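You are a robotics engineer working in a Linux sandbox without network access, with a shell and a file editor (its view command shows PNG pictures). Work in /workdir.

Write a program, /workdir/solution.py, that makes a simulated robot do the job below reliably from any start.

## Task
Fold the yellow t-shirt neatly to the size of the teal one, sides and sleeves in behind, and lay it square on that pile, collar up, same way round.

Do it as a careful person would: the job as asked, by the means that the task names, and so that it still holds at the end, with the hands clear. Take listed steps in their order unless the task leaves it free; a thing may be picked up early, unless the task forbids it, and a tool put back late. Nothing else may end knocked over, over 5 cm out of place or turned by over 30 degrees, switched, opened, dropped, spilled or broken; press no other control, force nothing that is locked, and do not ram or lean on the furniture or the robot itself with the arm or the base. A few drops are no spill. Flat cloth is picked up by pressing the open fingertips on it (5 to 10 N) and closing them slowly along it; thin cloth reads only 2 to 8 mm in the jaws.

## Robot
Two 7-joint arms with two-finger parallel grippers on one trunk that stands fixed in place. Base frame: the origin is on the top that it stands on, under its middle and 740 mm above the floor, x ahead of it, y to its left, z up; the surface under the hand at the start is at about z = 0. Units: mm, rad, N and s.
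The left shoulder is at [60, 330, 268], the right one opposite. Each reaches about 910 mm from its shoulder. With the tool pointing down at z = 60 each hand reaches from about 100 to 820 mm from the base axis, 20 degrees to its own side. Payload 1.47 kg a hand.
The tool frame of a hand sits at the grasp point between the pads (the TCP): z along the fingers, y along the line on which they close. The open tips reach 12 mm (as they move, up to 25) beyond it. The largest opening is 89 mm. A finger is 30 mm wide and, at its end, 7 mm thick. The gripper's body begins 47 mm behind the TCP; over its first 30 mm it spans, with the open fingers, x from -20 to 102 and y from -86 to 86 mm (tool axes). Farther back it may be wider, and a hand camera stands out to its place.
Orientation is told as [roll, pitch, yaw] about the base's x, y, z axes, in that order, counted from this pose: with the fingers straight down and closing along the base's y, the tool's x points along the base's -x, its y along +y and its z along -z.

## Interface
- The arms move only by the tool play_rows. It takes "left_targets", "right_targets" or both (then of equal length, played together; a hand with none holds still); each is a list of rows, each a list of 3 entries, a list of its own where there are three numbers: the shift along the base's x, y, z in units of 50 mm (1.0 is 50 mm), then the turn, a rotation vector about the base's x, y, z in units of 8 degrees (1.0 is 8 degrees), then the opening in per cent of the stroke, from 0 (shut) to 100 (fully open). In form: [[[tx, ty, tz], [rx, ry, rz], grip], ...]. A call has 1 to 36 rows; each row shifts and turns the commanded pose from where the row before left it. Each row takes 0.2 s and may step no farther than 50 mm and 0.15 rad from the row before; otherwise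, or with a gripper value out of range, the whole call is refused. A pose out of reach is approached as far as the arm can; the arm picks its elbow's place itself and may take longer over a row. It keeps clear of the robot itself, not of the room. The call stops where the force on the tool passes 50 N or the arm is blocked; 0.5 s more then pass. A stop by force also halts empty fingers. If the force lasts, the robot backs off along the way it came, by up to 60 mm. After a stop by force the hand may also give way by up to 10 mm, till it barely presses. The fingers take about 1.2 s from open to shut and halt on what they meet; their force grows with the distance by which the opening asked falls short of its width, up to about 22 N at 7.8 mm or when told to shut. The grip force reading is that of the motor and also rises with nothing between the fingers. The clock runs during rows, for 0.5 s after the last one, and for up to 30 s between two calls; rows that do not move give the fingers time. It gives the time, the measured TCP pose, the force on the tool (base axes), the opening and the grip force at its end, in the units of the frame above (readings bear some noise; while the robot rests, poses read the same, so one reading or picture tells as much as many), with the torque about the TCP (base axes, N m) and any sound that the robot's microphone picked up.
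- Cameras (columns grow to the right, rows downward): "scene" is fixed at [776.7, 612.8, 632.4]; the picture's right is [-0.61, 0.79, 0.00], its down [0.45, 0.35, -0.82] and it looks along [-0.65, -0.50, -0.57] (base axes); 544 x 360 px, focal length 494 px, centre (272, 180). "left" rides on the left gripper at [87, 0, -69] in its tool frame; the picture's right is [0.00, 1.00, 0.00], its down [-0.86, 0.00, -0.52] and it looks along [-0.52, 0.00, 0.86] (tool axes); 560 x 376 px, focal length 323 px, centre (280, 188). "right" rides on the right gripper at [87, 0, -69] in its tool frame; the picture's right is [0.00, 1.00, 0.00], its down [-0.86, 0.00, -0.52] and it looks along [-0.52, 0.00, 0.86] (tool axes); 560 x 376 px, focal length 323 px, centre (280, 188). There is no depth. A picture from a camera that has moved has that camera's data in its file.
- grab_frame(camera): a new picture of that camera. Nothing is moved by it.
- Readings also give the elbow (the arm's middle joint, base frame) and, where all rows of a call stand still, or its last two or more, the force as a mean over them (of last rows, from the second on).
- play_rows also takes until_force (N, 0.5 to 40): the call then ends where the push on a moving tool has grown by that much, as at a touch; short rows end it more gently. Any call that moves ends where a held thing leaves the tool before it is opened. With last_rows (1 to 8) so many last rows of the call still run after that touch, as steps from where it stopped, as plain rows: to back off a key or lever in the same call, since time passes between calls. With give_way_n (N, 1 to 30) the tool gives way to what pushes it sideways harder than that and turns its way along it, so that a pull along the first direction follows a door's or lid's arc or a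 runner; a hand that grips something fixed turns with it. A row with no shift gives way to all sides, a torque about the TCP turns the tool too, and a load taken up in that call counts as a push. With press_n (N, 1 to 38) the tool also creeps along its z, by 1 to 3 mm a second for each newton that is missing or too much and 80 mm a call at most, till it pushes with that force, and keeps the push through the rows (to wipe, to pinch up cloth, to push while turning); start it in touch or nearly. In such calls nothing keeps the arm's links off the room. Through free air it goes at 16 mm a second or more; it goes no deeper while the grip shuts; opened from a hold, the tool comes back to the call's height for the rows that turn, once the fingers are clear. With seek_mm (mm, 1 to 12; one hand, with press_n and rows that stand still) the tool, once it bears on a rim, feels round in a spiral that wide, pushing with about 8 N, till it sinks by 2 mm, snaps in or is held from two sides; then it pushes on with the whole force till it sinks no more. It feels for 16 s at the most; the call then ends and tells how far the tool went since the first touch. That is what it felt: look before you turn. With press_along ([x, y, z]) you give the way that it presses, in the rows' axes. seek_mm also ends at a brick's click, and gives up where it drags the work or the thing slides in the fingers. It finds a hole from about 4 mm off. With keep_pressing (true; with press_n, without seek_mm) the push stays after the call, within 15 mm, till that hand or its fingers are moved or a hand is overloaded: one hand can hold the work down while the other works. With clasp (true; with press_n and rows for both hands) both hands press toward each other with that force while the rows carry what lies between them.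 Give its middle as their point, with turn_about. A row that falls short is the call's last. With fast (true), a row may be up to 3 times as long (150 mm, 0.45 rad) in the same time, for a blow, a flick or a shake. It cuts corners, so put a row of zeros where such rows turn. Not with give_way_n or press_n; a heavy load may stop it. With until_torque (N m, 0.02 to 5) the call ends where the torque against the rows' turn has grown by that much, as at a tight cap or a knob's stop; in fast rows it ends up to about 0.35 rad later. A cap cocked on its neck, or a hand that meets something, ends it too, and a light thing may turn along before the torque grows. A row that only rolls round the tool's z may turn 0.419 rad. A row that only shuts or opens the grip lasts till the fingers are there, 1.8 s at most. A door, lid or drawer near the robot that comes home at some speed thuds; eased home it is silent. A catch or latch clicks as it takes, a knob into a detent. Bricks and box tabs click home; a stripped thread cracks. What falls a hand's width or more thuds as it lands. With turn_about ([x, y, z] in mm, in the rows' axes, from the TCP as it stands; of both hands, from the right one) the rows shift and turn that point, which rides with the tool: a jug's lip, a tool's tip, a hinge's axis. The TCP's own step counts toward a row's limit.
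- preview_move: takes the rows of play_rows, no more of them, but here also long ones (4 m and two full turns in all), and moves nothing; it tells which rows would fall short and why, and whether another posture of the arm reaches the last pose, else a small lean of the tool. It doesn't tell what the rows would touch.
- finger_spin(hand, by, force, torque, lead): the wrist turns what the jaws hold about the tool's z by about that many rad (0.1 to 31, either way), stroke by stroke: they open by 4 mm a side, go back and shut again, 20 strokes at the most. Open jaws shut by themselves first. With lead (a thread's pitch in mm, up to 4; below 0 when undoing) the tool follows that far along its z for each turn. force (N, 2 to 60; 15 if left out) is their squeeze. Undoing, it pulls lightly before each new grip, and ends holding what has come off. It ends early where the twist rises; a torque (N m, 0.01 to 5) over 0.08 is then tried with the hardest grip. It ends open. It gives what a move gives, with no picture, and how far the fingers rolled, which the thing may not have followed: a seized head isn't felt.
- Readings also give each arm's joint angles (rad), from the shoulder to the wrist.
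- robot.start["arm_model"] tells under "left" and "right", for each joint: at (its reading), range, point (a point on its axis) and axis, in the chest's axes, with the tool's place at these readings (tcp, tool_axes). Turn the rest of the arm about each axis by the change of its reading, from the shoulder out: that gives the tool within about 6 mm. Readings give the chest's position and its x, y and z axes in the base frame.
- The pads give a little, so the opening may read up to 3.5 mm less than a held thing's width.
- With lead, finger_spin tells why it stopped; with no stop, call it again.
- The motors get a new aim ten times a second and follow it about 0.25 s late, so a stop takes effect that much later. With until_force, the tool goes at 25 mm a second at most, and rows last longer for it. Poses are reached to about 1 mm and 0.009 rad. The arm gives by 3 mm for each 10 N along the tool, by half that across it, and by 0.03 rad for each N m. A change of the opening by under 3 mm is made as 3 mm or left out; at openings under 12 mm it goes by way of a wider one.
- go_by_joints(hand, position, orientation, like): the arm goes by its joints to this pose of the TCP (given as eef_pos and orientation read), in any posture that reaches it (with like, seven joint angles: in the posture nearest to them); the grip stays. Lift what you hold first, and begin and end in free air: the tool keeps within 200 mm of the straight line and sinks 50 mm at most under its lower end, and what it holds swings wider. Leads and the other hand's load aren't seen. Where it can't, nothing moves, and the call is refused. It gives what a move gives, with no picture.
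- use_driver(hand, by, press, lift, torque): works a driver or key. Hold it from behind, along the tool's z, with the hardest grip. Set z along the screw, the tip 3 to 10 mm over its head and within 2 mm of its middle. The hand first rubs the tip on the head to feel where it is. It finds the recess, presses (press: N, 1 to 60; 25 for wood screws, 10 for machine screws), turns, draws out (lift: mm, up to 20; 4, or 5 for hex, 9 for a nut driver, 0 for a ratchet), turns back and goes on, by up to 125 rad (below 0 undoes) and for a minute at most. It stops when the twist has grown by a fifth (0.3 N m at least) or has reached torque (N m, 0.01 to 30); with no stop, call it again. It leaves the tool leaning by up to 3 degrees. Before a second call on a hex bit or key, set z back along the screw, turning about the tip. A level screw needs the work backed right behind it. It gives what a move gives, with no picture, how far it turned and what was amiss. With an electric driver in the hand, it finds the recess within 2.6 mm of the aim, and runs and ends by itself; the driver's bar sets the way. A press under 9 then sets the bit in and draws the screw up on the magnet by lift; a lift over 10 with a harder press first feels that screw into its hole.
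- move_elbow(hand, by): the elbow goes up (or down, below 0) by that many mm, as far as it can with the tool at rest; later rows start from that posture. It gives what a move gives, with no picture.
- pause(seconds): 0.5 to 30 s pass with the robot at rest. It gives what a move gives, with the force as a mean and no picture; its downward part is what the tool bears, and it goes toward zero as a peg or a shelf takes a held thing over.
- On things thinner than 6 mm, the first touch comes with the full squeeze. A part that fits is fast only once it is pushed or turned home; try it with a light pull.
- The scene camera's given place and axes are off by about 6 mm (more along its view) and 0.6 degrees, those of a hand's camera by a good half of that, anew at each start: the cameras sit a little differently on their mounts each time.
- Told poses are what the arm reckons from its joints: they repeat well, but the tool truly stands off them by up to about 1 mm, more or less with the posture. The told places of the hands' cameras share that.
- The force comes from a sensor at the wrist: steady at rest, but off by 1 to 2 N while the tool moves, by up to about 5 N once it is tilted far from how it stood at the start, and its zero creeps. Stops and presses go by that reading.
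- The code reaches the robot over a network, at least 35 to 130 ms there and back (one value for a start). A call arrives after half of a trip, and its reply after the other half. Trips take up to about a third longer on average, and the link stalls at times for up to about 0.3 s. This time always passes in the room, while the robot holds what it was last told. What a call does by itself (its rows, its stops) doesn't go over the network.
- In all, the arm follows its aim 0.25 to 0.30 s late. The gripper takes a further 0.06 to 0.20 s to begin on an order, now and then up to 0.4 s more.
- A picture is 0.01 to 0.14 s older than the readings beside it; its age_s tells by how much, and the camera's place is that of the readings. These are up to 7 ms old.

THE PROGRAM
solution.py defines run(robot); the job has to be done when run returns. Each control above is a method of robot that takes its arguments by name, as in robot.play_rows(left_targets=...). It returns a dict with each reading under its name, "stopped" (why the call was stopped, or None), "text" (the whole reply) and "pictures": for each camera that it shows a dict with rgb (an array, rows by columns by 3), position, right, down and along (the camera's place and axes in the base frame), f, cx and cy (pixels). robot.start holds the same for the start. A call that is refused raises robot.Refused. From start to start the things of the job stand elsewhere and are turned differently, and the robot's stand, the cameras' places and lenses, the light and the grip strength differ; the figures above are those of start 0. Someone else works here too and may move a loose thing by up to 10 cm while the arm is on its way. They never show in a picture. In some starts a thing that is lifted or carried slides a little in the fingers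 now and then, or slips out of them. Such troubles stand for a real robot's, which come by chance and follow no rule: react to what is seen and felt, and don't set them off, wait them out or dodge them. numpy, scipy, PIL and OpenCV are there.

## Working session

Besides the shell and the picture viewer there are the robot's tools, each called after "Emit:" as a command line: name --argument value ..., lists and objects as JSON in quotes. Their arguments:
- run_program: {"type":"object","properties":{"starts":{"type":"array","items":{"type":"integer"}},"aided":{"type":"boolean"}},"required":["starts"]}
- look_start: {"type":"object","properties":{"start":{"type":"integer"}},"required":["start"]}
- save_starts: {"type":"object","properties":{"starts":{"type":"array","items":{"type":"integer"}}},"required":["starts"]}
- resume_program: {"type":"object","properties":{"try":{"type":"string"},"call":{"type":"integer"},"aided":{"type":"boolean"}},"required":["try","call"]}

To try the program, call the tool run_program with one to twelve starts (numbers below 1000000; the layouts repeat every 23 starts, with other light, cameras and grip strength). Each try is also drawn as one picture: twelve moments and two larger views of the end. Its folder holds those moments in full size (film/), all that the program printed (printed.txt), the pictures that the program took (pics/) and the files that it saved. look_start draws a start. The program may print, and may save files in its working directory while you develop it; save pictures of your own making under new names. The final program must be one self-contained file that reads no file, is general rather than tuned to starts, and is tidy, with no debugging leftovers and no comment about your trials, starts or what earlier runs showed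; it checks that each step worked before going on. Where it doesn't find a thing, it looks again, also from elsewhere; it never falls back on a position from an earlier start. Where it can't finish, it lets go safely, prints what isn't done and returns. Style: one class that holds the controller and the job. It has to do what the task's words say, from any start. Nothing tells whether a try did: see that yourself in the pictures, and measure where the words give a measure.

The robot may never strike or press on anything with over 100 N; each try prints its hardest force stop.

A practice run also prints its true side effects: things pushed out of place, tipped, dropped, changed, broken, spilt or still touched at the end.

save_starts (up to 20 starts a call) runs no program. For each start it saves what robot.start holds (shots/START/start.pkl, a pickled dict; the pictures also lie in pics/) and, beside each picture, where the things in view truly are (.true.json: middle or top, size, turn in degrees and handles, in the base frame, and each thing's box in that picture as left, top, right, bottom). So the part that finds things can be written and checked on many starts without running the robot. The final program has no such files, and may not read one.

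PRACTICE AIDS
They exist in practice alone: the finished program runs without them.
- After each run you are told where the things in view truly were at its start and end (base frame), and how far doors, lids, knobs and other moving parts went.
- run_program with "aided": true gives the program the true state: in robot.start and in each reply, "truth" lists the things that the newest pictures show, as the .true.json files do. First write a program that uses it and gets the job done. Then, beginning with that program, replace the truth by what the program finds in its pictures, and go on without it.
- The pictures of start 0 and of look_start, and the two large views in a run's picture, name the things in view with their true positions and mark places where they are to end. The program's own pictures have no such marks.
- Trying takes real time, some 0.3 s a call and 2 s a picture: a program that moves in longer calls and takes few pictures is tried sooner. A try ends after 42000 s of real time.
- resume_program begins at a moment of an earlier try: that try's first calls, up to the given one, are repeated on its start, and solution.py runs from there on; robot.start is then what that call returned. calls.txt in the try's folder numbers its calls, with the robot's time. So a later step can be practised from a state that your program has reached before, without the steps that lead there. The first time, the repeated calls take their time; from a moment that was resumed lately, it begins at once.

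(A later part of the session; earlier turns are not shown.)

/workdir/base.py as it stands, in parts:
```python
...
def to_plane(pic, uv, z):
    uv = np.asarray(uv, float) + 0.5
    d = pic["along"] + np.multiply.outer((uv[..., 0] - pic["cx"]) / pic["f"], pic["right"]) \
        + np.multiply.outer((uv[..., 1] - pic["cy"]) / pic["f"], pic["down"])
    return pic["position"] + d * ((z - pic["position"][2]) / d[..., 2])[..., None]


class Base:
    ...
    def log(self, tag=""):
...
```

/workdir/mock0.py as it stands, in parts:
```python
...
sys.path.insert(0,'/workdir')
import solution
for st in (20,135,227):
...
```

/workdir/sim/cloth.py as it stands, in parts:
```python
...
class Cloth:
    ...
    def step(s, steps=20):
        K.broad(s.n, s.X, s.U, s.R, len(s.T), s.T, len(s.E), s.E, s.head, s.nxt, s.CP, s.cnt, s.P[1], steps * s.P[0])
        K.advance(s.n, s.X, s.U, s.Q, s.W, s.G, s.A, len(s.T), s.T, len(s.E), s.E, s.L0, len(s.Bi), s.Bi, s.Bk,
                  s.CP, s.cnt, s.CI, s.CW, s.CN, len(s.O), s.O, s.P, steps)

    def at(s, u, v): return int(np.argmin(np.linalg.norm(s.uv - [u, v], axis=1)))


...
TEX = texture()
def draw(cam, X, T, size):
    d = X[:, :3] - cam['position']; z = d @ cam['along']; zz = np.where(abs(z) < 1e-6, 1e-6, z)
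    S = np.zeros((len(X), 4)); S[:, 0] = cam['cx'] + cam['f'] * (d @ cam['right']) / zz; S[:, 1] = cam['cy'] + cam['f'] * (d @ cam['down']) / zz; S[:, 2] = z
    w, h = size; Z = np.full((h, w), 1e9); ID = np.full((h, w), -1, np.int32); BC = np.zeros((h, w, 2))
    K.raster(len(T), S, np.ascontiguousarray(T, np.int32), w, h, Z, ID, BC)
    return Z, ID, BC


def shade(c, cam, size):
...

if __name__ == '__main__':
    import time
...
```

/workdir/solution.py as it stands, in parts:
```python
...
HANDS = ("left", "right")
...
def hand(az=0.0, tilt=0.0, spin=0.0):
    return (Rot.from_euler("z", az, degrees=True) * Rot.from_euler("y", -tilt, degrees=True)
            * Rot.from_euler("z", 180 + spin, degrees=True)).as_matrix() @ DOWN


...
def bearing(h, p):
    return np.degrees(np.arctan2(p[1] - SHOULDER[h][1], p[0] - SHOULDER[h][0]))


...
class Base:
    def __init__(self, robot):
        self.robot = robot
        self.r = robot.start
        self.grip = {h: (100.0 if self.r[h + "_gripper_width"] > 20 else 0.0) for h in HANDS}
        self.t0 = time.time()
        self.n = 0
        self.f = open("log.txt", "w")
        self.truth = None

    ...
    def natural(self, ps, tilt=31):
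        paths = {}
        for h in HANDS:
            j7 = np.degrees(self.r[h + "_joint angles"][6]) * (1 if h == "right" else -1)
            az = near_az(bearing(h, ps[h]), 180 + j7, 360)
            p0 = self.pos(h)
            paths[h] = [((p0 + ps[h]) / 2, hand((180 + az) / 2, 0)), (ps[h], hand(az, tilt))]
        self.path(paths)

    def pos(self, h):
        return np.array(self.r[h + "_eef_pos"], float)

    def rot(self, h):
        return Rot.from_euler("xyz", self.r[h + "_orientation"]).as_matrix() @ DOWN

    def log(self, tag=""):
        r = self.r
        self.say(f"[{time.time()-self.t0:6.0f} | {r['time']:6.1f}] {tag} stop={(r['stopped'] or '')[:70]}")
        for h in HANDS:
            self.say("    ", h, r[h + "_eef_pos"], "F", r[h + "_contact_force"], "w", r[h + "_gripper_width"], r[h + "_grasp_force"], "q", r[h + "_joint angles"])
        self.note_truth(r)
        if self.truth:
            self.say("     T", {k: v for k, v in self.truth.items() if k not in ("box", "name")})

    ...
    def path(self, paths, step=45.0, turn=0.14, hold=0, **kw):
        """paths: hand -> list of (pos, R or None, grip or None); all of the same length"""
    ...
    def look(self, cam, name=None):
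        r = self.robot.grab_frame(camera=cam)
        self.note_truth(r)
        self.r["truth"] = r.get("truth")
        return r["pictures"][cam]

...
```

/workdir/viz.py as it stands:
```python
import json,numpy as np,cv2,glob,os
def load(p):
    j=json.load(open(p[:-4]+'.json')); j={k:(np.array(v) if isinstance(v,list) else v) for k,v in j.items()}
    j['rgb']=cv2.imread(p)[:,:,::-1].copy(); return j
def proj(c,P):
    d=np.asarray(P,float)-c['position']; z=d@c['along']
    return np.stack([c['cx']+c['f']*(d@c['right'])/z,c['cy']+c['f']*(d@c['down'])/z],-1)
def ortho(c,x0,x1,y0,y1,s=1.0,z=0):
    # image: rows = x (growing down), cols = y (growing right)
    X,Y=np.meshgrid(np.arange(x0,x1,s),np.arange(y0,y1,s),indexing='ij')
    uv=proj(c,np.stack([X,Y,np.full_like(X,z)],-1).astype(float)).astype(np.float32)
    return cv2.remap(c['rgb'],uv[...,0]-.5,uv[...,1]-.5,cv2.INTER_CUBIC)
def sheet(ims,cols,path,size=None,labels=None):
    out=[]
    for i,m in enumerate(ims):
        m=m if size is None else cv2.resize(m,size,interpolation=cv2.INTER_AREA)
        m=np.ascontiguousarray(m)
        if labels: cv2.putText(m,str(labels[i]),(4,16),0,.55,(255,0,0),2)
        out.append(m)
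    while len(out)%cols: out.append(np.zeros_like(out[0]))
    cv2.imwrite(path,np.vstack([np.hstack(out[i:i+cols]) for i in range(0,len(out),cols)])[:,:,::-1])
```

```bash
cd /workdir/sim; cat > mock.py <<'E'
"""Dev-only stand-in for the robot: kinematics, crude contacts, single-layer cloth, simple pictures."""
import pickle, json, os, sys, time, numpy as np, cv2
from scipy.spatial.transform import Rotation as Rot
import cloth as CL
DOWN = np.diag([-1., 1, -1]); HANDS = ('left', 'right')
# table angle, front, left; heap; pile x, y, yaw
LAY = [(0,594,826,306,346,184,638,84),(0,542,466,243,-49,367,271,97),(0,726,1236,199,34,312,-186,-68),(0,726,1236,225,75,304,-201,-64),
 (0,922,430,464,-140,765,-205,2),(-45,534,670,268,-6,575,128,61),(0,490,980,196,563,232,785,108),(-45,438,662,217,-10,394,234,17),
 (-45,490,714,318,-33,569,172,24),(-45,546,670,307,-45,475,235,47),(-45,538,962,514,243,758,391,48),(0,586,980,298,454,393,777,86),
 (-45,488,616,210,34,384,165,49),(-45,538,966,498,171,775,325,28),(0,690,865,407,448,443,637,72),(-45,490,962,483,151,652,505,50),
 (-45,538,874,521,102,675,235,50),(-45,490,718,250,57,493,236,48),(0,742,474,494,-40,511,227,103),(0,738,482,467,-49,349,222,83),
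 (0,738,470,456,-63,392,281,68),(-45,542,670,310,-70,458,259,56),(0,494,518,221,-8,277,266,90)]
def tipz(w): return np.interp(w, [0, 22, 44, 62, 89], [24.1, 24.7, 23.3, 20, 12])
def cross(a, b): return np.array([a[1]*b[2]-a[2]*b[1], a[2]*b[0]-a[0]*b[2], a[0]*b[1]-a[1]*b[0]])
def rv(w): return cv2.Rodrigues(np.asarray(w, float))[0]
def lg(R): return cv2.Rodrigues(R)[0].ravel()
class Arm:
    def __init__(s, m):
        s.q0 = np.array(m['at']); s.lim = np.array(m['range']); s.pt = np.array(m['point']) + [0, 0, 268]; s.ax = np.array(m['axis'])
        s.tcp = np.array(m['tcp']) + [0, 0, 268]; s.R0 = rv(lg(np.array(m['tool_axes']).T @ DOWN)) @ DOWN
    def fk(s, q):
        R, t, P, A = np.eye(3), np.zeros(3), [], []
        for k in range(7):
            P.append(R @ s.pt[k] + t); A.append(R @ s.ax[k]); r = rv(s.ax[k] * (q[k] - s.q0[k]))
            t = t + R @ (s.pt[k] - r @ s.pt[k]); R = R @ r
        return R @ s.tcp + t, R @ s.R0, np.array(P), np.array(A)
    def ik(s, q, p, R):
        for it in range(25):
            x, Rx, P, A = s.fk(q); e = np.r_[(p - x) / 300, lg(R @ Rx.T)]
            if it and np.linalg.norm(e) < 1e-3: break
            J = np.vstack([np.cross(A, x - P).T / 300, A.T]); Ji = J.T @ np.linalg.inv(J @ J.T + 1e-3 * np.eye(6))
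            z = np.zeros(7); z[2] = -q[2] * .3 if it < 3 else 0
            d = Ji @ e + z - Ji @ (J @ z); q = np.clip(q + d / max(1, abs(d).max() / .25), s.lim[:, 0], s.lim[:, 1])
        return q, np.linalg.norm(e[:3]) * 300, np.linalg.norm(e[3:])
    def balls(s, q, w):
        x, R, P, A = s.fk(q); out = []
        for a, b, r, n in ((P[0] * [1, 1, 0], P[0], 58, 5), (P[0], P[3], 55, 6), (P[3], P[5], 48, 8), (P[5], P[6], 48, 3), (P[6], x - R[:, 2] * 95, 46, 4)):
            out += [(*p, r) for p in np.linspace(a, b, n)]
        out += [(*(x + R @ o), r) for o, r in (((87, 0, -69), 24), ((0, w / 2 + 18, -45), 22), ((0, -w / 2 - 18, -45), 22), ((0, w / 2, 0), 14), ((0, -w / 2, 0), 14))]
        return np.array(out)
MAST = np.array([(0, 0, 20, 48), (25, 0, 75, 45)] + [(10 - .1 * (z - 100), 0, z, 28) for z in range(110, 700, 35)], float)
def gap(a, b): return (np.linalg.norm(a[:, None, :3] - b[None, :, :3], axis=2) - a[:, None, 3] - b[None, :, 3]).min()
BOXV = np.array([(x, y, z) for x in (-1, 1) for y in (-1, 1) for z in (-1, 1)], float)
BOXT = np.array([(0,1,3),(0,3,2),(4,6,7),(4,7,5),(0,4,5),(0,5,1),(2,3,7),(2,7,6),(0,2,6),(0,6,4),(1,5,7),(1,7,3)])
WOOD = cv2.GaussianBlur(np.random.default_rng(0).normal(0, .22, (1000, 2000)).astype(np.float32), (0, 0), 40, sigmaY=1.5) * 2
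class Mock:
    class Refused(Exception): pass
    def __init__(s, start, out, slips=0.0, flat=None, c=None):
        s.rng = np.random.default_rng(start); s.out = out; s.slips = slips; lay = LAY[start % 23]
        st = pickle.load(open(f'/workdir/shots/{start % 23}/start.pkl', 'rb')); s.model = st['arm_model']
        s.arm = {h: Arm(s.model[h]) for h in HANDS}; s.q = {h: np.array(st[h + '_joint angles']) for h in HANDS}
        s.p, s.R = {}, {}
        for h in HANDS: s.p[h], s.R[h] = s.arm[h].fk(s.q[h])[:2]
        s.aim = {h: (s.p[h].copy(), s.R[h].copy()) for h in HANDS}
        s.w = {h: 89. for h in HANDS}; s.g = {h: 100. for h in HANDS}; s.held = {h: None for h in HANDS}; s.stuck = {h: None for h in HANDS}
        s.force = {h: np.zeros(3) for h in HANDS}; s.floor = {h: None for h in HANDS}
        s.scene = {k: v for k, v in st['pictures']['scene'].items() if k != 'rgb'}
        a = np.radians(lay[0]); s.tu, s.tv = np.array([np.cos(a), np.sin(a)]), np.array([-np.sin(a), np.cos(a)])
        s.th = (825, 410) if start % 23 == 4 else (410, 825); s.tc = s.tu * (lay[1] - s.th[0]) + s.tv * (lay[2] - s.th[1])
        s.pile = np.array(lay[5:7], float); s.pyaw = np.radians(lay[7]); s.pu = np.array([np.cos(s.pyaw), np.sin(s.pyaw)]); s.pv = np.array([s.pu[1], -s.pu[0]])
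        s.c = c = CL.Cloth(c=c or s.rng.uniform(17, 23))
        c.O = np.array([[*s.tc, *s.tu, *s.th, -20, 20, 3, .45], [*s.pile, *s.pu, 94, 114, 11, 31, 9, .7], [0, 0, 1, 0, 45, 45, 0, 265, 44, .3],
                        [60, 330, 1, 0, 58, 58, 0, 265, 57, .3], [60, -330, 1, 0, 58, 58, 0, 265, 57, .3], [0, 0, 1, 0, 4000, 4000, -790, 50, 3, .5]], float)
        s.t = 0.; s.awake = 1.; s.active = 0.; s.calls = 0; s.film = []; s.warn = []; s.previews = 0
        s.err = {k: (rv(s.rng.normal(0, .0035, 3)), s.rng.normal(0, 2, 3), s.rng.uniform(.85, 1.1) * s.rng.uniform(.95, 1.05, 3)) for k in (*HANDS, 'scene')}
        if flat is None: s.heap(np.array(lay[3:5], float))
        else:
            x, y, a, face = flat; a = np.radians(a); v = np.array([np.cos(a), np.sin(a)]); u = np.array([v[1], -v[0]]) * face
            c.X[:, :2] = [x, y] + np.outer(c.uv[:, 0], u) + np.outer(c.uv[:, 1] - 218, v); c.X[:, 2] = 2.1
        s.start = s.reply(None); s.start['arm_model'] = s.model
    def heap(s, at):
        c = s.c; f = f'/tmp/heap{s.rng.integers(40)}.npy'; turn = s.rng.uniform(0, 6.28)
        if not os.path.exists(f):
            r = np.random.default_rng(int(f[9:-4])); O = c.O; c.O = np.array([[0, 0, 1, 0, 3000, 3000, -50, 50, 3, .5]], float)
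            c.X[:, :2] = c.uv; c.X[:, 2] = 2
            for rep in range(2):
                k = r.integers(c.n); c.W[k] = 0; x0 = c.X[k].copy(); d = r.normal(0, 30, 2)
                for j in range(260): c.G[k] = x0 + [*(d * np.sin(j / 14)), np.interp(j, [0, 110, 140, 260], [0, 540, 540, 70]), 0]; c.step()
                c.W[k] = 1
                for j in range(40): c.step()
            np.save(f, c.X); c.O = O
        X = np.load(f); X[:, :2] -= (X[:, :2].min(0) + X[:, :2].max(0)) / 2
        for k in range(300):
            Y = X.copy(); Y[:, :3] = X[:, :3] @ rv([0, 0, turn + k]).T; Y[:, :2] += at + s.rng.normal(0, k / 2, 2); P = Y[:, :2]
            on = (abs((P - s.pile) @ s.pu) < 97) & (abs((P - s.pile) @ s.pv) < 117)
            if not on.any() and min(np.linalg.norm(P - o, axis=1).min() for o in ((0, 0), (60, 330), (60, -330))) > 66: break
        c.X[:] = Y; c.U[:] = 0
        for j in range(25): c.step()
    def surface(s, p):
        d = p[:2] - s.pile
        if abs(d @ s.pu) < 97 and abs(d @ s.pv) < 117: return 42.
        d = p[:2] - s.tc
        return 0. if abs(d @ s.tu) < s.th[0] and abs(d @ s.tv) < s.th[1] else -740.
    def tips(s, h):
        w = s.w[h] / 2 + 3.5
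        return [s.p[h] + s.R[h] @ [0, k * w, tipz(s.w[h])] for k in (-1, 1)]
    def under(s, h, tip):
        y = s.R[h][:2, 1] / (np.linalg.norm(s.R[h][:2, 1]) + 1e-9); d = s.c.X[:, :2] - tip[:2]
        return np.nonzero((abs(d @ y) < 6.5) & (abs(d @ [-y[1], y[0]]) < 17) & (s.c.X[:, 2] < tip[2] + 45) & (s.c.X[:, 2] > tip[2] - 45))[0]
    def depth(s, h):
        T = s.tips(h); lean = 15 * abs(s.R[h][2, 0])
        if min(t[2] for t in T) > 85: return [-50, -50]
        return [s.surface(t) + (len(s.under(h, t)) / 3.5 * 1.5 if s.held[h] is None else 3) - t[2] + lean for t in T]
    def tick(s, kw):
        c = s.c; s.t += .02; c.W[:] = 1; c.A[:, :3] = (0, 0, -9810); stop = None
        for h in HANDS:
            p, R = s.aim[h]; s.p[h] = s.p[h] + (p - s.p[h]) * .22; s.R[h] = rv(lg(R @ s.R[h].T) * .22) @ s.R[h]
            want = s.g[h] * .89; w0 = s.w[h]; s.w[h] += np.clip(want - w0, -1.48, 1.48)
            D = s.depth(h); dep = max(D); s.force[h] = np.array([0, 0, max(dep, 0) * 3.3])
            if kw.get('press_n') and h in kw['hands']:
                dz = np.clip((dep * 3.3 - kw['press_n']) * .04, -.35, .6); s.aim[h][0][2] += dz; s.p[h][2] += dz
            if s.force[h][2] > 50: stop = f'the force on the {h} tool passed 50 N'
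            L = (c.X[:, :3] - s.p[h]) @ s.R[h]; tz = tipz(s.w[h])
            if s.held[h] is not None:
                ids, loc, hw = s.held[h]; s.w[h] = max(s.w[h], hw)
                if s.w[h] > hw + 5: s.held[h] = None
                elif s.slips and s.p[h][2] > 80 and s.rng.random() < s.slips * .02:
                    s.held[h] = None; s.w[h] = 0; stop = f'the held thing left the {h} tool'; s.warn.append(f'{s.t:.0f} slip')
                else: c.W[ids] = 0; c.G[ids, :3] = s.p[h] + loc @ s.R[h].T + [0, 0, max(dep, 0)]; s.awake = 1.
                continue
            T = s.tips(h)
            if dep > .3:
                if s.stuck[h] is None:
                    s.stuck[h] = [(i, c.X[i, :3] - t * [1, 1, 0]) for t in T for i in [s.under(h, t)]]
                for (i, off), t, d in zip(s.stuck[h], T, D):
                    if d > -3 and len(i):
                        z0 = s.surface(t) + 2; off[:, 2] -= np.minimum((off[:, 2] - z0).clip(0) * .05, 1) * (off[:, 2].max() - z0 > len(i) / 3.5 * 4)
                        c.W[i] = 0; c.G[i, :3] = t * [1, 1, 0] + off; s.awake = 1.
            else: s.stuck[h] = None
            if s.w[h] < w0 or (want < 2 and s.w[h] > 0):
                jaw = (abs(L[:, 0]) < 17) & (abs(L[:, 1]) < w0 / 2 + 2) & (L[:, 2] > -30) & (L[:, 2] < tz + 10) & (c.W > 0)
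                if jaw.any():
                    s.awake = 1.; c.A[jaw, 2] = 90000 if dep > -2 else -9810; lim = max(s.w[h] / 2, 2)
                    c.X[jaw, :3] += np.outer(L[jaw, 1].clip(-lim, lim) - L[jaw, 1], s.R[h][:, 1])
                    hw = 5 + min(jaw.sum(), 40) * .35
                    if s.w[h] < hw:
                        ids = np.nonzero(jaw | ((c.W == 0) & (np.linalg.norm(L - [0, 0, tz], axis=1) < 24)))[0]
                        s.held[h] = (ids, (c.X[ids, :3] - s.p[h] - [0, 0, max(dep, 0)]) @ s.R[h], hw); s.stuck[h] = None; s.w[h] = hw
        if all(s.held[h] is not None for h in HANDS):
            a, b = s.held['left'][0], s.held['right'][0]
            over = (np.linalg.norm(c.X[a][:, None] - c.X[b], axis=2) - np.linalg.norm(c.uv[a][:, None] - c.uv[b], axis=2)).max()
            d = s.p['left'] - s.p['right']; d /= np.linalg.norm(d); F = max(over + 8, 0) * .35
            s.force['left'] -= d * F; s.force['right'] += d * F
            if over > 45: s.held['left'] = None; s.w['left'] = 0; stop = 'the held thing left the left tool'; s.warn.append(f'{s.t:.0f} torn out')
        if s.awake > 0:
            c.step(); s.active += .02; s.awake = .6 if abs(c.U).max() > 60 and s.awake < .6 else s.awake - .02
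            if s.awake <= 0: c.U[:] = 0
        if s.awake > 0 and round(s.t / .02) % 40 == 0 and s.out: s.snap()
        return stop
    def check(s, rows, kw, long=False):
        json.dumps([rows, kw]); n = {len(v) for v in rows.values()}
        if len(n) != 1 or not 1 <= min(n) <= 36: raise s.Refused('rows')
        k = 3 if kw.get('fast') else 1
        for h, v in rows.items():
            for d, w, g in v:
                if not 0 <= g <= 100 or not np.isfinite(d + w).all(): raise s.Refused('grip')
                if not long and (np.linalg.norm(d) > k + 1e-9 or np.linalg.norm(w) * 8 > k * 8.59): raise s.Refused('row too long')
        if long and max(sum(np.linalg.norm(r[0]) for r in v) for v in rows.values()) > 80: raise s.Refused('over 4 m')
        return min(n)
    def trouble(s, q, miss):
        for h in HANDS:
            if h in miss and (miss[h][0] > 3 or miss[h][1] > .03): return f'{h}: stretched or joint at its end {np.round(q[h], 2).tolist()} short by {miss[h][0]:.0f} mm'
        B = {h: s.arm[h].balls(q[h], s.w[h]) for h in HANDS}
        if gap(B['left'], B['right']) < 12: return 'the arm would meet the other arm'
        for h in HANDS:
            if gap(B[h][5:], MAST) < 12: return f"{h}: the arm would meet the robot's body"
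            if gap(B[h][-10:], B[h][:5]) < 12: return f"{h}: the arm would meet its own base"
    def preview_move(s, left_targets=None, right_targets=None):
        rows = {h: v for h, v in zip(HANDS, (left_targets, right_targets)) if v is not None}; n = s.check(rows, {}, True); s.previews += 1
        q = dict(s.q); aim = {h: (s.p[h], s.R[h]) for h in HANDS}; s.t += .1
        for k in range(n):
            m = int(max(max(np.linalg.norm(v[k][0]) / 1.5, np.linalg.norm(v[k][1]) / 3) for v in rows.values())) + 1
            for j in range(m):
                miss = {}
                for h, v in rows.items():
                    aim[h] = (aim[h][0] + np.array(v[k][0]) * 50 / m, rv(np.radians(v[k][1]) * 8 / m) @ aim[h][1]); q[h], *miss[h] = s.arm[h].ik(q[h], *aim[h])
                t = s.trouble(q, miss)
                if t: return dict(text=f'would fall short: row {k + 1} ({t})', stopped=None)
        return dict(text='every row is in reach', stopped=None)
    def play_rows(s, left_targets=None, right_targets=None, **kw):
        rows = {h: v for h, v in zip(HANDS, (left_targets, right_targets)) if v is not None}; n = s.check(rows, kw); kw['hands'] = list(rows); stop = None
        f0 = {h: s.force[h].copy() for h in HANDS}
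        for k in range(n):
            q, miss, goal = dict(s.q), {}, {}
            for h, v in rows.items():
                goal[h] = (np.array(v[k][0]) * 50., np.radians(v[k][1]) * 8)
                q[h], *miss[h] = s.arm[h].ik(q[h], s.aim[h][0] + goal[h][0], rv(goal[h][1]) @ s.aim[h][1])
            t = s.trouble(q, miss)
            if t: s.warn.append(f'{s.t:.0f} {t} {np.round(s.p["left"])} {np.round(s.p["right"])}'); stop = 'blocked: ' + t; break
            s.q = q; m = 10; far = max(np.linalg.norm(g[0]) for g in goal.values())
            if kw.get('until_force'): m = max(10, int(far / .5))
            if far == 0 and not any(g[1].any() for g in goal.values()):
                m = max(10, int(max(abs(v[k][2] - s.g[h]) * .89 for h, v in rows.items()) / 1.48))
            for h, v in rows.items(): s.g[h] = v[k][2]
            for j in range(m):
                for h in rows: s.aim[h] = (s.aim[h][0] + goal[h][0] / m, rv(goal[h][1] / m) @ s.aim[h][1])
                stop = s.tick(kw)
                if kw.get('until_force') and not stop:
                    for h in rows:
                        if goal[h][0].any() and np.linalg.norm(s.force[h] - f0[h]) > kw['until_force']:
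                            stop = f'stopped in row {k + 1} ({h} hand): the force on the tool changed by as much as asked'
                if stop: break
            if stop:
                if '50 N' in stop: s.warn.append(f'{s.t:.0f} {stop}')
                for h in rows: s.aim[h] = (s.p[h] + [0, 0, 15 * ('50 N' in stop)], s.R[h])
                break
        for j in range(25): s.tick(kw)
        return s.reply(stop)
    def pause(s, seconds):
        for j in range(int(seconds / .02)): s.tick({})
        return s.reply(None)
    def reply(s, stop):
        s.calls += 1; r = dict(stopped=stop, text=stop or '', time=round(s.t, 1), pictures={})
        for h in HANDS:
            r[h + '_eef_pos'] = np.round(s.p[h], 1).tolist(); r[h + '_orientation'] = np.round(Rot.from_matrix(s.R[h] @ DOWN).as_euler('xyz'), 3).tolist()
            r[h + '_contact_force'] = np.round(s.force[h], 1).tolist(); r[h + '_gripper_width'] = round(float(s.w[h] * (.7 if s.held[h] else 1)), 1)
            r[h + '_grasp_force'] = 20. if s.g[h] < 3 else 0.; r[h + '_joint angles'] = np.round(s.q[h], 3).tolist()
        return r
    def render(s, cam, size, skip=None):
        w, hh = size; u, v = np.meshgrid(np.arange(w) + .5, np.arange(hh) + .5)
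        d = (cam['along'] + ((u - cam['cx']) / cam['f'])[..., None] * cam['right'] + ((v - cam['cy']) / cam['f'])[..., None] * cam['down']).astype(np.float32)
        dz = np.minimum(d[..., 2], -1e-3); Z = -cam['position'][2] / dz; P = cam['position'][:2] + d[..., :2] * Z[..., None] - s.tc
        a, b = P @ s.tu, P @ s.tv; on = (abs(a) < s.th[0]) & (abs(b) < s.th[1])
        im = np.where(on[..., None], np.float32([205, 158, 100]) * (1 + WOOD[(a + 500).astype(int) % 1000, (b + 1000).astype(int) % 2000])[..., None], np.float32([140, 105, 58])); Z = np.where(on, Z, 1e8)
        V, T, C = [], [], []
        def box(c, R, half, col): T.append(BOXT + 8 * len(V)); V.append(c + (BOXV * half) @ R.T); C.extend([np.array(col) * k for k in np.repeat([.8, .85, .7, .75, .9, 1], 2)])
        def rod(a, b, r, col):
            z = (b - a) / np.linalg.norm(b - a); x = cross(z, np.array([.01, 1, .02])); x /= np.linalg.norm(x)
            for q in np.linspace(a, b, 7)[1::2]: box(q, np.c_[x, cross(z, x), z], (r, r, np.linalg.norm(b - a) / 6), col)
        Rp = np.array([[*s.pu, 0], [*s.pv, 0], [0, 0, 1]]).T
        box(np.r_[s.pile + s.pv * 8, 10], Rp, (94, 108, 10), (200, 195, 180)); box(np.r_[s.pile + s.pv * 10, 31], Rp, (94, 104, 10.9), (35, 115, 100)); box(np.r_[s.pile - s.pv * 100, 31], Rp, (52, 14, 10.9), (35, 115, 100))
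        rod(np.array([0, 0, 0.]), np.array([0, 0, 90.]), 42, (60, 60, 65)); rod(np.array([10, 0, 90.]), np.array([-50, 0, 700.]), 16, (70, 70, 85))
        for h in HANDS:
            x, R, Pj, A = s.arm[h].fk(s.q[h]); x, R = s.p[h], s.R[h]
            for a_, b_, r in ((Pj[0] * [1, 1, 0], Pj[0], 48), (Pj[0], Pj[3], 42), (Pj[3], Pj[5], 36), (Pj[5], Pj[6], 36)) + (() if h == skip else ((Pj[6], x - R[:, 2] * 60, 38),)): rod(a_, b_, r, (225, 215, 195))
            for k in (-1, 1): box(x + R @ [0, k * (s.w[h] / 2 + 4), tipz(s.w[h]) - 32], R, (15, 4, 32), (25, 23, 22))
            if h != skip: box(x + R @ [87, 0, -75], R, (14, 18, 14), (25, 23, 22))
        Zb, ID, _ = CL.draw(cam, np.vstack(V), np.vstack(T), size); m = Zb < Z; im[m] = np.array(C)[ID[m]]; Z = np.minimum(Z, Zb)
        m &= (ID == 22) | (ID == 23); Q = cam['position'][:2] + d[m][:, :2] * Zb[m][:, None] - s.pile
        im[m] = CL.TEX[2, (Q @ s.pv + 114).astype(int).clip(0, 449), (Q @ s.pu + 260).astype(int).clip(0, 519)]
        Zc, m, col = CL.shade(s.c, cam, size); k = Zc[m] < Z[m]; m[m] = k; im[m] = col[k]
        return im
    def grab_frame(s, camera):
        s.t += .1
        if camera == 'scene': cam = dict(s.scene); size = (544, 360)
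        else:
            R = s.R[camera]; size = (560, 376)
            cam = dict(position=s.p[camera] + R @ [87, 0, -69], right=R[:, 1].copy(), down=R @ [-.857, 0, -.515], along=R @ [-.515, 0, .857], f=323., cx=280., cy=188.)
        E, t, gain = s.err[camera]; true = dict(cam, position=cam['position'] + t, **{k: E @ cam[k] for k in ('right', 'down', 'along')})
        im = cv2.GaussianBlur(s.render(true, size, camera), (0, 0), .7) * gain + s.rng.normal(0, 2, (size[1], size[0], 3))
        cam['rgb'] = im.clip(0, 255).astype(np.uint8); r = s.reply(None); r['pictures'] = {camera: cam}
        return r
    def snap(s):
        al = np.array([-.62, 0, -.785]); m = s.c.X[:, :3].mean(0) * [.5, .7, 0] + [170, 0, 90]
        cam = dict(position=m - al * 1300, along=al, right=np.array([0, 1., 0]), down=cross(al, np.array([0, 1., 0])), f=390., cx=130., cy=100.)
        im = s.render(cam, (260, 200)).clip(0, 255).astype(np.uint8); cv2.putText(im, f'{s.t:.0f}', (2, 12), 0, .45, (255, 255, 255), 1); s.film.append(im)
    def verdict(s):
        c = s.c; d = c.X[:, :2] - s.pile; u, v = d @ s.pu, d @ s.pv; k = c.at(0, 10); sun = c.at(0, 140)
        near = np.linalg.norm(c.X[:, :2] - c.X[sun, :2], axis=1) < 10
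        cam = dict(position=np.r_[s.pile, 5000.], right=np.r_[s.pu, 0], down=np.r_[s.pv, 0], along=np.array([0, 0, -1.]), f=4950., cx=200, cy=200)
        Z, m, col = CL.shade(c, cam, (400, 400)); red = int(((col[:, 0] > 2 * col[:, 1])).sum())
        e = np.array([u.min() + 94, u.max() - 94, v.min() + 114, v.max() - 114])
        ok = abs(e).max() < 25 and abs(e[1] - e[0]) < 25 and abs(e[3] - e[2]) < 25 and red > 1200 and abs(u[k]) < 25 and v[k] < -75 and m.sum() > .82 * np.ptp(u) * np.ptp(v)
        return bool(ok), dict(edges=e.round().tolist(), neck=[round(u[k]), round(v[k] + 114)], top=round(c.X[:, 2].max()), red=red, fill=round(m.sum() / np.ptp(u) / np.ptp(v), 2))
def run(start, src='/workdir/solution.py', film=True, env={}, **kw):
    out = f'/tmp/mock/start{start}'; os.makedirs(out, exist_ok=True); os.chdir(out); os.system('rm -f *.png *.txt')
    t0 = time.time(); m = Mock(start, out if film else None, **kw); g = dict(__name__='solution')
    import contextlib, traceback
    with open('printed.txt', 'w') as f, contextlib.redirect_stdout(f):
        try:
            exec(compile(open(src).read(), src, 'exec'), g); g.update(env); g['run'](m)
        except BaseException: traceback.print_exc(file=f); m.warn.append('CRASH ' + traceback.format_exc()[-400:])
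    m.snap(); F = m.film
    for i in range(0, len(F), 49):
        G = F[i:i + 49]; G += [F[0] * 0] * (-len(G) % 7)
        cv2.imwrite(f'film{i // 49}.png', np.vstack([np.hstack(G[j:j + 7]) for j in range(0, len(G), 7)])[..., ::-1])
    ok, v = m.verdict(); last = open('printed.txt').read().strip().split('\n')[-1][:90]
    return f'{start} L{start % 23} {"OK  " if ok else "FAIL"} t={m.t:.0f} act={m.active:.0f} prev={m.previews} wall={time.time() - t0:.0f} {v} | {last} | {m.warn[:3]}'
def _one(a): return run(a[0], **a[1])
if __name__ == '__main__':
    from multiprocessing import Pool
    cv2.setNumThreads(1); kw = eval('dict(' + (sys.argv[2] if len(sys.argv) > 2 else '') + ')')
    with Pool(2) as p:
        for line in p.imap_unordered(_one, [(s, kw) for s in eval(sys.argv[1])]): print(line, flush=True)
E
cat > /workdir/m.sh <<'E'
#!/bin/bash
export OMP_NUM_THREADS=1 OPENBLAS_NUM_THREADS=1
cd /workdir/sim && python3 mock.py "$@"
E
chmod +x /workdir/m.sh; cd /workdir; cat > /tmp/t1.py <<'E'
import sys,json; sys.path.insert(0,'/workdir/sim'); sys.path.insert(0,'/workdir')
import mock, base, numpy as np, cv2, os
os.chdir('/tmp')
m=mock.Mock(20,None); b=base.Base(m)
print(m.start['right_eef_pos'],m.start['right_orientation'])
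b.natural({"left": np.array([330., 200, 520]), "right": np.array([330., -200, 520])}); print(b.r)
ims=[b.look(c)['rgb'] for c in ('left','right')]
b.path({"left": [([200, 600, 450], base.hand(60, 20), 0)], "right": [([350, -150, 350], base.hand(30, 0), 30)]}, hold=5)
cv2.imwrite('/workdir/view/a.png',np.hstack(ims)[...,::-1])
R=json.load(open('/workdir/reach.json')); p0=b.pos('right'); import collections; C=collections.Counter(); bad=[]
for x,y,d,t in R[::5]:
    az = base.bearing("right", (x, y)) + d
    mid = np.array([60 + 330 * np.cos(np.radians(az - d)), -330 + 330 * np.sin(np.radians(az - d)), 150])
    if az - d > 55: mid = np.array([280, y, 150.])
    rows = [[((mid - p0) / 50).tolist(), [0, 0, (az - 30) / 8], 30], [((np.array([x, y, 100]) - mid) / 50).tolist(), [0, 0, 0], 30], [[0, 0, -1.5], [0, 0, 0], 30]]
    a=m.preview_move(right_targets=rows)['text']; k=(t.startswith('every'),a.startswith('every')); C[k]+=1
    if k[0]!=k[1]: bad.append((x,y,d,k[0],a[18:60]))
print(C); print(bad[:30])
E
time python3 /tmp/t1.py
```

```text
[415.5, -202.7, 303.8] [0.0, -0.002, -0.001]
{'stopped': None, 'text': '', 'time': 4.7, 'pictures': {}, 'left_eef_pos': [330.0, 200.0, 520.0], 'left_orientation': [-0.0, 0.541, 2.693], 'left_contact_force': [0.0, 0.0, 0.0], 'left_gripper_width': 89.0, 'left_grasp_force': 0.0, 'left_joint angles': [0.171, -0.865, 0.107, 2.064, 0.179, 1.405, -0.167], 'right_eef_pos': [330.0, -200.0, 520.0], 'right_orientation': [0.0, 0.541, -2.693], 'right_contact_force': [0.0, 0.0, 0.0], 'right_gripper_width': 89.0, 'right_grasp_force': 0.0, 'right_joint angles': [0.113, -0.869, 0.129, 2.062, 0.216, 1.413, -0.202]}
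Counter({(False, False): 276, (True, True): 195, (True, False): 51, (False, True): 11})
[(75, -25, -120, True, 'row 2 (right: the arm would meet the robot'), (100, 175, -120, False, 'ach'), (0, 125, 0, True, 'row 2 (right: the arm would meet the robot'), (50, -75, 0, True, 'row 2 (right: the arm would meet the robot'), (100, 25, 0, True, 'row 3 (right: the arm would meet the robot'), (150, -175, 0, True, 'row 2 (right: stretched or joint at its en'), (200, 225, 0, False, 'ach'), (250, -275, 0, True, 'row 3 (right: stretched or joint at its en'), (-25, 125, 60, True, 'row 2 (right: the arm would meet the robot'), (50, 125, 60, True, 'row 2 (right: the arm would meet the robot'), (250, -375, 60, True, 'row 3 (right: stretched or joint at its en'), (75, -125, 60, True, 'row 3 (right: stretched or joint at its en'), (75, 175, 60, False, 'ach'), (100, 75, 60, True, 'row 3 (right: the arm would meet the robot'), (125, -25, 60, True, 'row 3 (right: the arm would meet the robot'), (150, 175, 60, False, 'ach'), (225, -425, 60, True, 'row 3 (right: stretched or joint at its en'), (-25, 125, -120, True, 'row 2 (right: the arm would meet the robot'), (50, 125, -120, True, 'row 2 (right: the arm would meet the robot'), (175, 225, -120, False, 'ach'), (250, -375, -120, True, 'row 3 (right: stretched or joint at its en'), (-50, -175, -60, True, 'row 2 (right: stretched or joint at its en'), (-50, 125, -60, True, 'row 2 (right: the arm would meet the robot'), (25, 125, -60, True, 'row 2 (right: the arm would meet the robot'), (75, -75, -60, True, 'row 3 (right: the arm would meet the robot'), (150, 225, -60, False, 'ach'), (175, -175, -60, True, 'row 3 (right: stretched or joint at its en'), (-25, -125, -60, True, 'row 2 (right: the arm would meet the robot'), (50, -125, -60, True, 'row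 3 (right: stretched or joint at its en'), (75, 75, -60, True, 'row 3 (right: the arm would meet the robot')]
real	0m14.607s
user	0m13.892s
sys	0m0.291s
```

View /workdir/view/a.png

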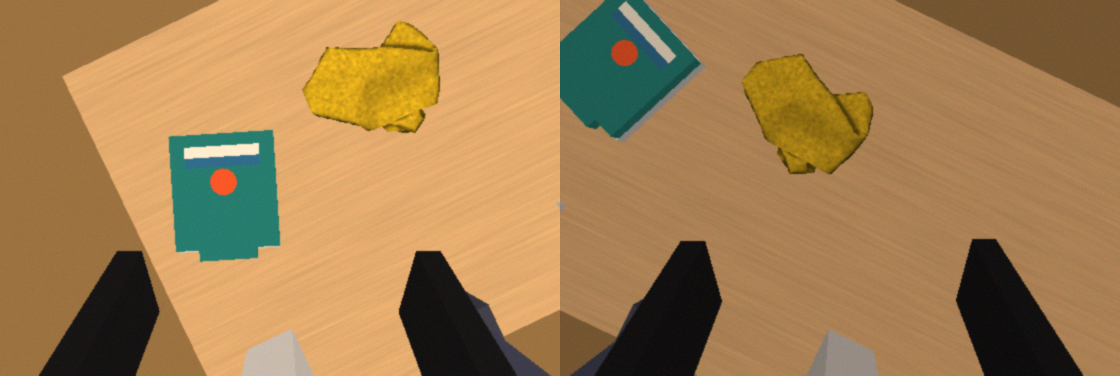

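```bash
cd /workdir
python3 - <<'E'
from viz import *
from base import to_plane
import re
rows=[];stat=[]
for d in sorted(glob.glob('runs/007_*')):
    out=[]
    for p in sorted(glob.glob(d+'/pics/*.png'))[4:12]:
        c=load(p); a=cv2.GaussianBlur(c['rgb'].astype(np.float32),(0,0),1)+4
        gb,rg=np.log(a[...,1]/a[...,2]),np.log(a[...,0]/a[...,1])
        teal=cv2.morphologyEx(((rg<-.3)&(a[...,1]>35)).astype(np.uint8),cv2.MORPH_OPEN,np.ones((3,3)))
        cs,_=cv2.findContours(teal,cv2.RETR_EXTERNAL,cv2.CHAIN_APPROX_NONE)
        if not cs: continue
        k=max(cs,key=cv2.contourArea); m=cv2.fillPoly(np.zeros_like(teal),[cv2.convexHull(k)],1)>0
        v,u=np.nonzero(m&(rg>.6))
        if len(u)<80: continue
        P=to_plane(c,np.c_[u,v],42)[:,:2]
        if np.ptp(P,axis=0).min()<43: continue
        out.append((p[-9:-4].strip('_')[0],P.mean(0)))
        f=gb-.7*rg; wood=(rg>.05)&(a[...,0]>90)&(f<.6); yel=(f>.7)&(rg>0)&(a[...,0]>50)
        white=m&(a[...,2]>np.percentile(a[...,2][m],96))
        g=lambda k:[np.median(x[k]).round(2) if k.any() else np.nan for x in (rg,gb,f)]
        stat.append(g(wood)+g(yel)+g(m&(rg>.6))+g(m&(rg<-.3))+g(white))
    M=np.mean([o[1] for o in out],0); print(d[9:],M.round(),[(o[0],*(o[1]-M).round().astype(int).tolist()) for o in out])
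S=np.array(stat); np.set_printoptions(precision=2,suppress=True,linewidth=150)
for i,n in enumerate(('wood','yellow','red','teal','white')): print(n,np.nanmin(S,0)[3*i:3*i+3],np.nanmedian(S,0)[3*i:3*i+3],np.nanmax(S,0)[3*i:3*i+3])
E
```

```text
start12 nan []
start13 nan []
start14 nan []
start15 nan []
start16 nan []
start17 nan []
start18 nan []
start19 nan []
start20 nan []
start21 nan []
start8 nan []
start9 nan []
numpy/_core/fromnumeric.py:3860: RuntimeWarning: Mean of empty slice.
  return _methods._mean(a, axis=axis, dtype=dtype,
numpy/_core/_methods.py:144: RuntimeWarning: invalid value encountered in scalar divide
  ret = ret.dtype.type(ret / rcount)
Traceback (most recent call last):
  File "<stdin>", line 25, in <module>
ValueError: zero-size array to reduction operation fmin which has no identity
```

```bash
cd /workdir; cat > /tmp/t2.py <<'E'
import sys; sys.path.insert(0,'/workdir')
from viz import *
from base import to_plane
stat=[]
for d in sorted(glob.glob('runs/007_*')+glob.glob('runs/005_*')):
    out=[]
    for p in sorted(glob.glob(d+'/pics/*.png'))[3:12]:
        if 'scene' in p: continue
        c=load(p); a=cv2.GaussianBlur(c['rgb'].astype(np.float32),(0,0),1)+4
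        gb,rg=np.log(a[...,1]/a[...,2]),np.log(a[...,0]/a[...,1])
        teal=cv2.morphologyEx(((rg<-.3)&(a[...,1]>35)).astype(np.uint8),cv2.MORPH_OPEN,np.ones((3,3)))
        cs,_=cv2.findContours(teal,cv2.RETR_EXTERNAL,cv2.CHAIN_APPROX_NONE)
        if not cs: continue
        k=max(cs,key=cv2.contourArea); m=cv2.fillPoly(np.zeros_like(teal),[cv2.convexHull(k)],1)>0
        v,u=np.nonzero(m&(rg>.6))
        if len(u)<80: continue
        P=to_plane(c,np.c_[u,v],42)[:,:2]
        if np.ptp(P,axis=0).min()<36: continue
        out.append((p[-9:-4].strip('_')[0],P.mean(0)))
        f=gb-.7*rg; wood=(rg>.05)&(a[...,0]>90)&(f<.6); yel=(f>.7)&(rg>0)&(a[...,0]>50)
        white=m&(a[...,2]>np.percentile(a[...,2][m],96))
        g=lambda k:[np.median(x[k]).round(2) if k.any() else np.nan for x in (rg,gb,f)]
        stat.append(g(wood)+g(yel)+g(m&(rg>.6))+g(m&(rg<-.3))+g(white))
    M=np.mean([o[1] for o in out],0); print(d[5:],M.round(),*[(o[0],*(o[1]-M).round().astype(int).tolist()) for o in out])
S=np.array(stat); np.set_printoptions(precision=2,suppress=True,linewidth=150)
for i,n in enumerate(('wood','yellow','red','teal','white')): print(n,np.nanmin(S,0)[3*i:3*i+3],np.nanmedian(S,0)[3*i:3*i+3],np.nanmax(S,0)[3*i:3*i+3])
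E
python3 /tmp/t2.py
```

```text
005_start0 [221. 636.] ('l', 1, -2) ('l', -1, 2)
005_start1 [401. 271.] ('l', -1, 0) ('l', 0, -4) ('r', 0, -1) ('l', 1, 5)
005_start10 [774. 360.] ('r', 0, 0)
005_start11 [419. 764.] ('l', 0, 0)
005_start12 [403. 142.] ('l', -4, -1) ('r', 3, 2) ('l', -1, -4) ('r', 3, 2) ('l', -1, 1)
005_start2 [ 279. -196.] ('l', -5, 6) ('r', 1, -3) ('l', -3, 3) ('r', 4, 0) ('r', 3, -8)
005_start22 [311. 261.] ('l', -2, 0) ('l', -2, -3) ('r', 4, 3) ('l', 0, 1)
005_start3 [ 274. -210.] ('l', -1, 7) ('r', -1, -4) ('l', 3, 7) ('r', 1, -3) ('r', -1, -7)
005_start4 nan
005_start5 [598. 111.] ('l', 1, 0) ('r', -2, -3) ('l', 0, 2)
005_start6 [262. 789.] ('l', 0, 0)
005_start7 [400. 201.] ('l', -1, -1) ('r', 1, 0) ('l', 1, -1) ('r', 2, 1) ('l', -2, 2)
007_start12 [407. 140.] ('l', 4, 5) ('r', -5, -4) ('l', 8, 5) ('r', -6, -5)
007_start13 [787. 301.] ('l', -1, -4) ('r', 1, 4)
007_start14 [467. 623.] ('l', 3, -6) ('l', 1, 3) ('l', -4, 3)
007_start15 [669. 480.] ('l', -2, 0) ('l', 2, 1) ('l', 0, -1)
007_start16 [695. 213.] ('l', 1, 3) ('l', 0, 3) ('r', -1, -6)
007_start17 [516. 211.] ('l', -3, 0) ('r', -1, -1) ('l', 0, 3) ('l', 0, 1) ('r', 4, -3)
007_start18 [542. 234.] ('l', -2, 3) ('l', -1, 5) ('l', -1, 0) ('r', 4, -9)
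007_start19 [379. 216.] ('l', 5, 3) ('r', -5, -13) ('l', 0, 10)
007_start20 [420. 263.] ('l', 0, 2) ('r', -4, -12) ('l', 2, 1) ('l', 1, 10)
007_start21 [484. 240.] ('l', 3, 2) ('r', -2, -9) ('l', -1, 6) ('l', 2, 2) ('r', 1, -10) ('l', -3, 8)
007_start8 [580. 141.] ('l', -5, 0) ('l', 1, 1) ('r', 4, 0)
007_start9 [500. 214.] ('l', 1, -4) ('r', 4, -7) ('l', -5, 10) ('l', 4, -2) ('r', 6, -9) ('l', -10, 12)
wood [0.13 0.34 0.17] [0.26 0.47 0.28] [0.39 0.65 0.38]
yellow [0.18 0.87 0.72] [0.29 1.11 0.9 ] [0.77 1.3  1.04]
red [ 0.76  0.38 -0.24] [ 0.91  0.51 -0.12] [ 1.08  0.69 -0.03]
teal [-0.96 -0.03  0.51] [-0.78  0.07  0.61] [-0.59  0.19  0.68]
white [-0.82 -0.04  0.  ] [0.03 0.1  0.07] [0.15 0.24 0.63]
numpy/_core/fromnumeric.py:3860: RuntimeWarning: Mean of empty slice.
  return _methods._mean(a, axis=axis, dtype=dtype,
numpy/_core/_methods.py:144: RuntimeWarning: invalid value encountered in scalar divide
  ret = ret.dtype.type(ret / rcount)
```

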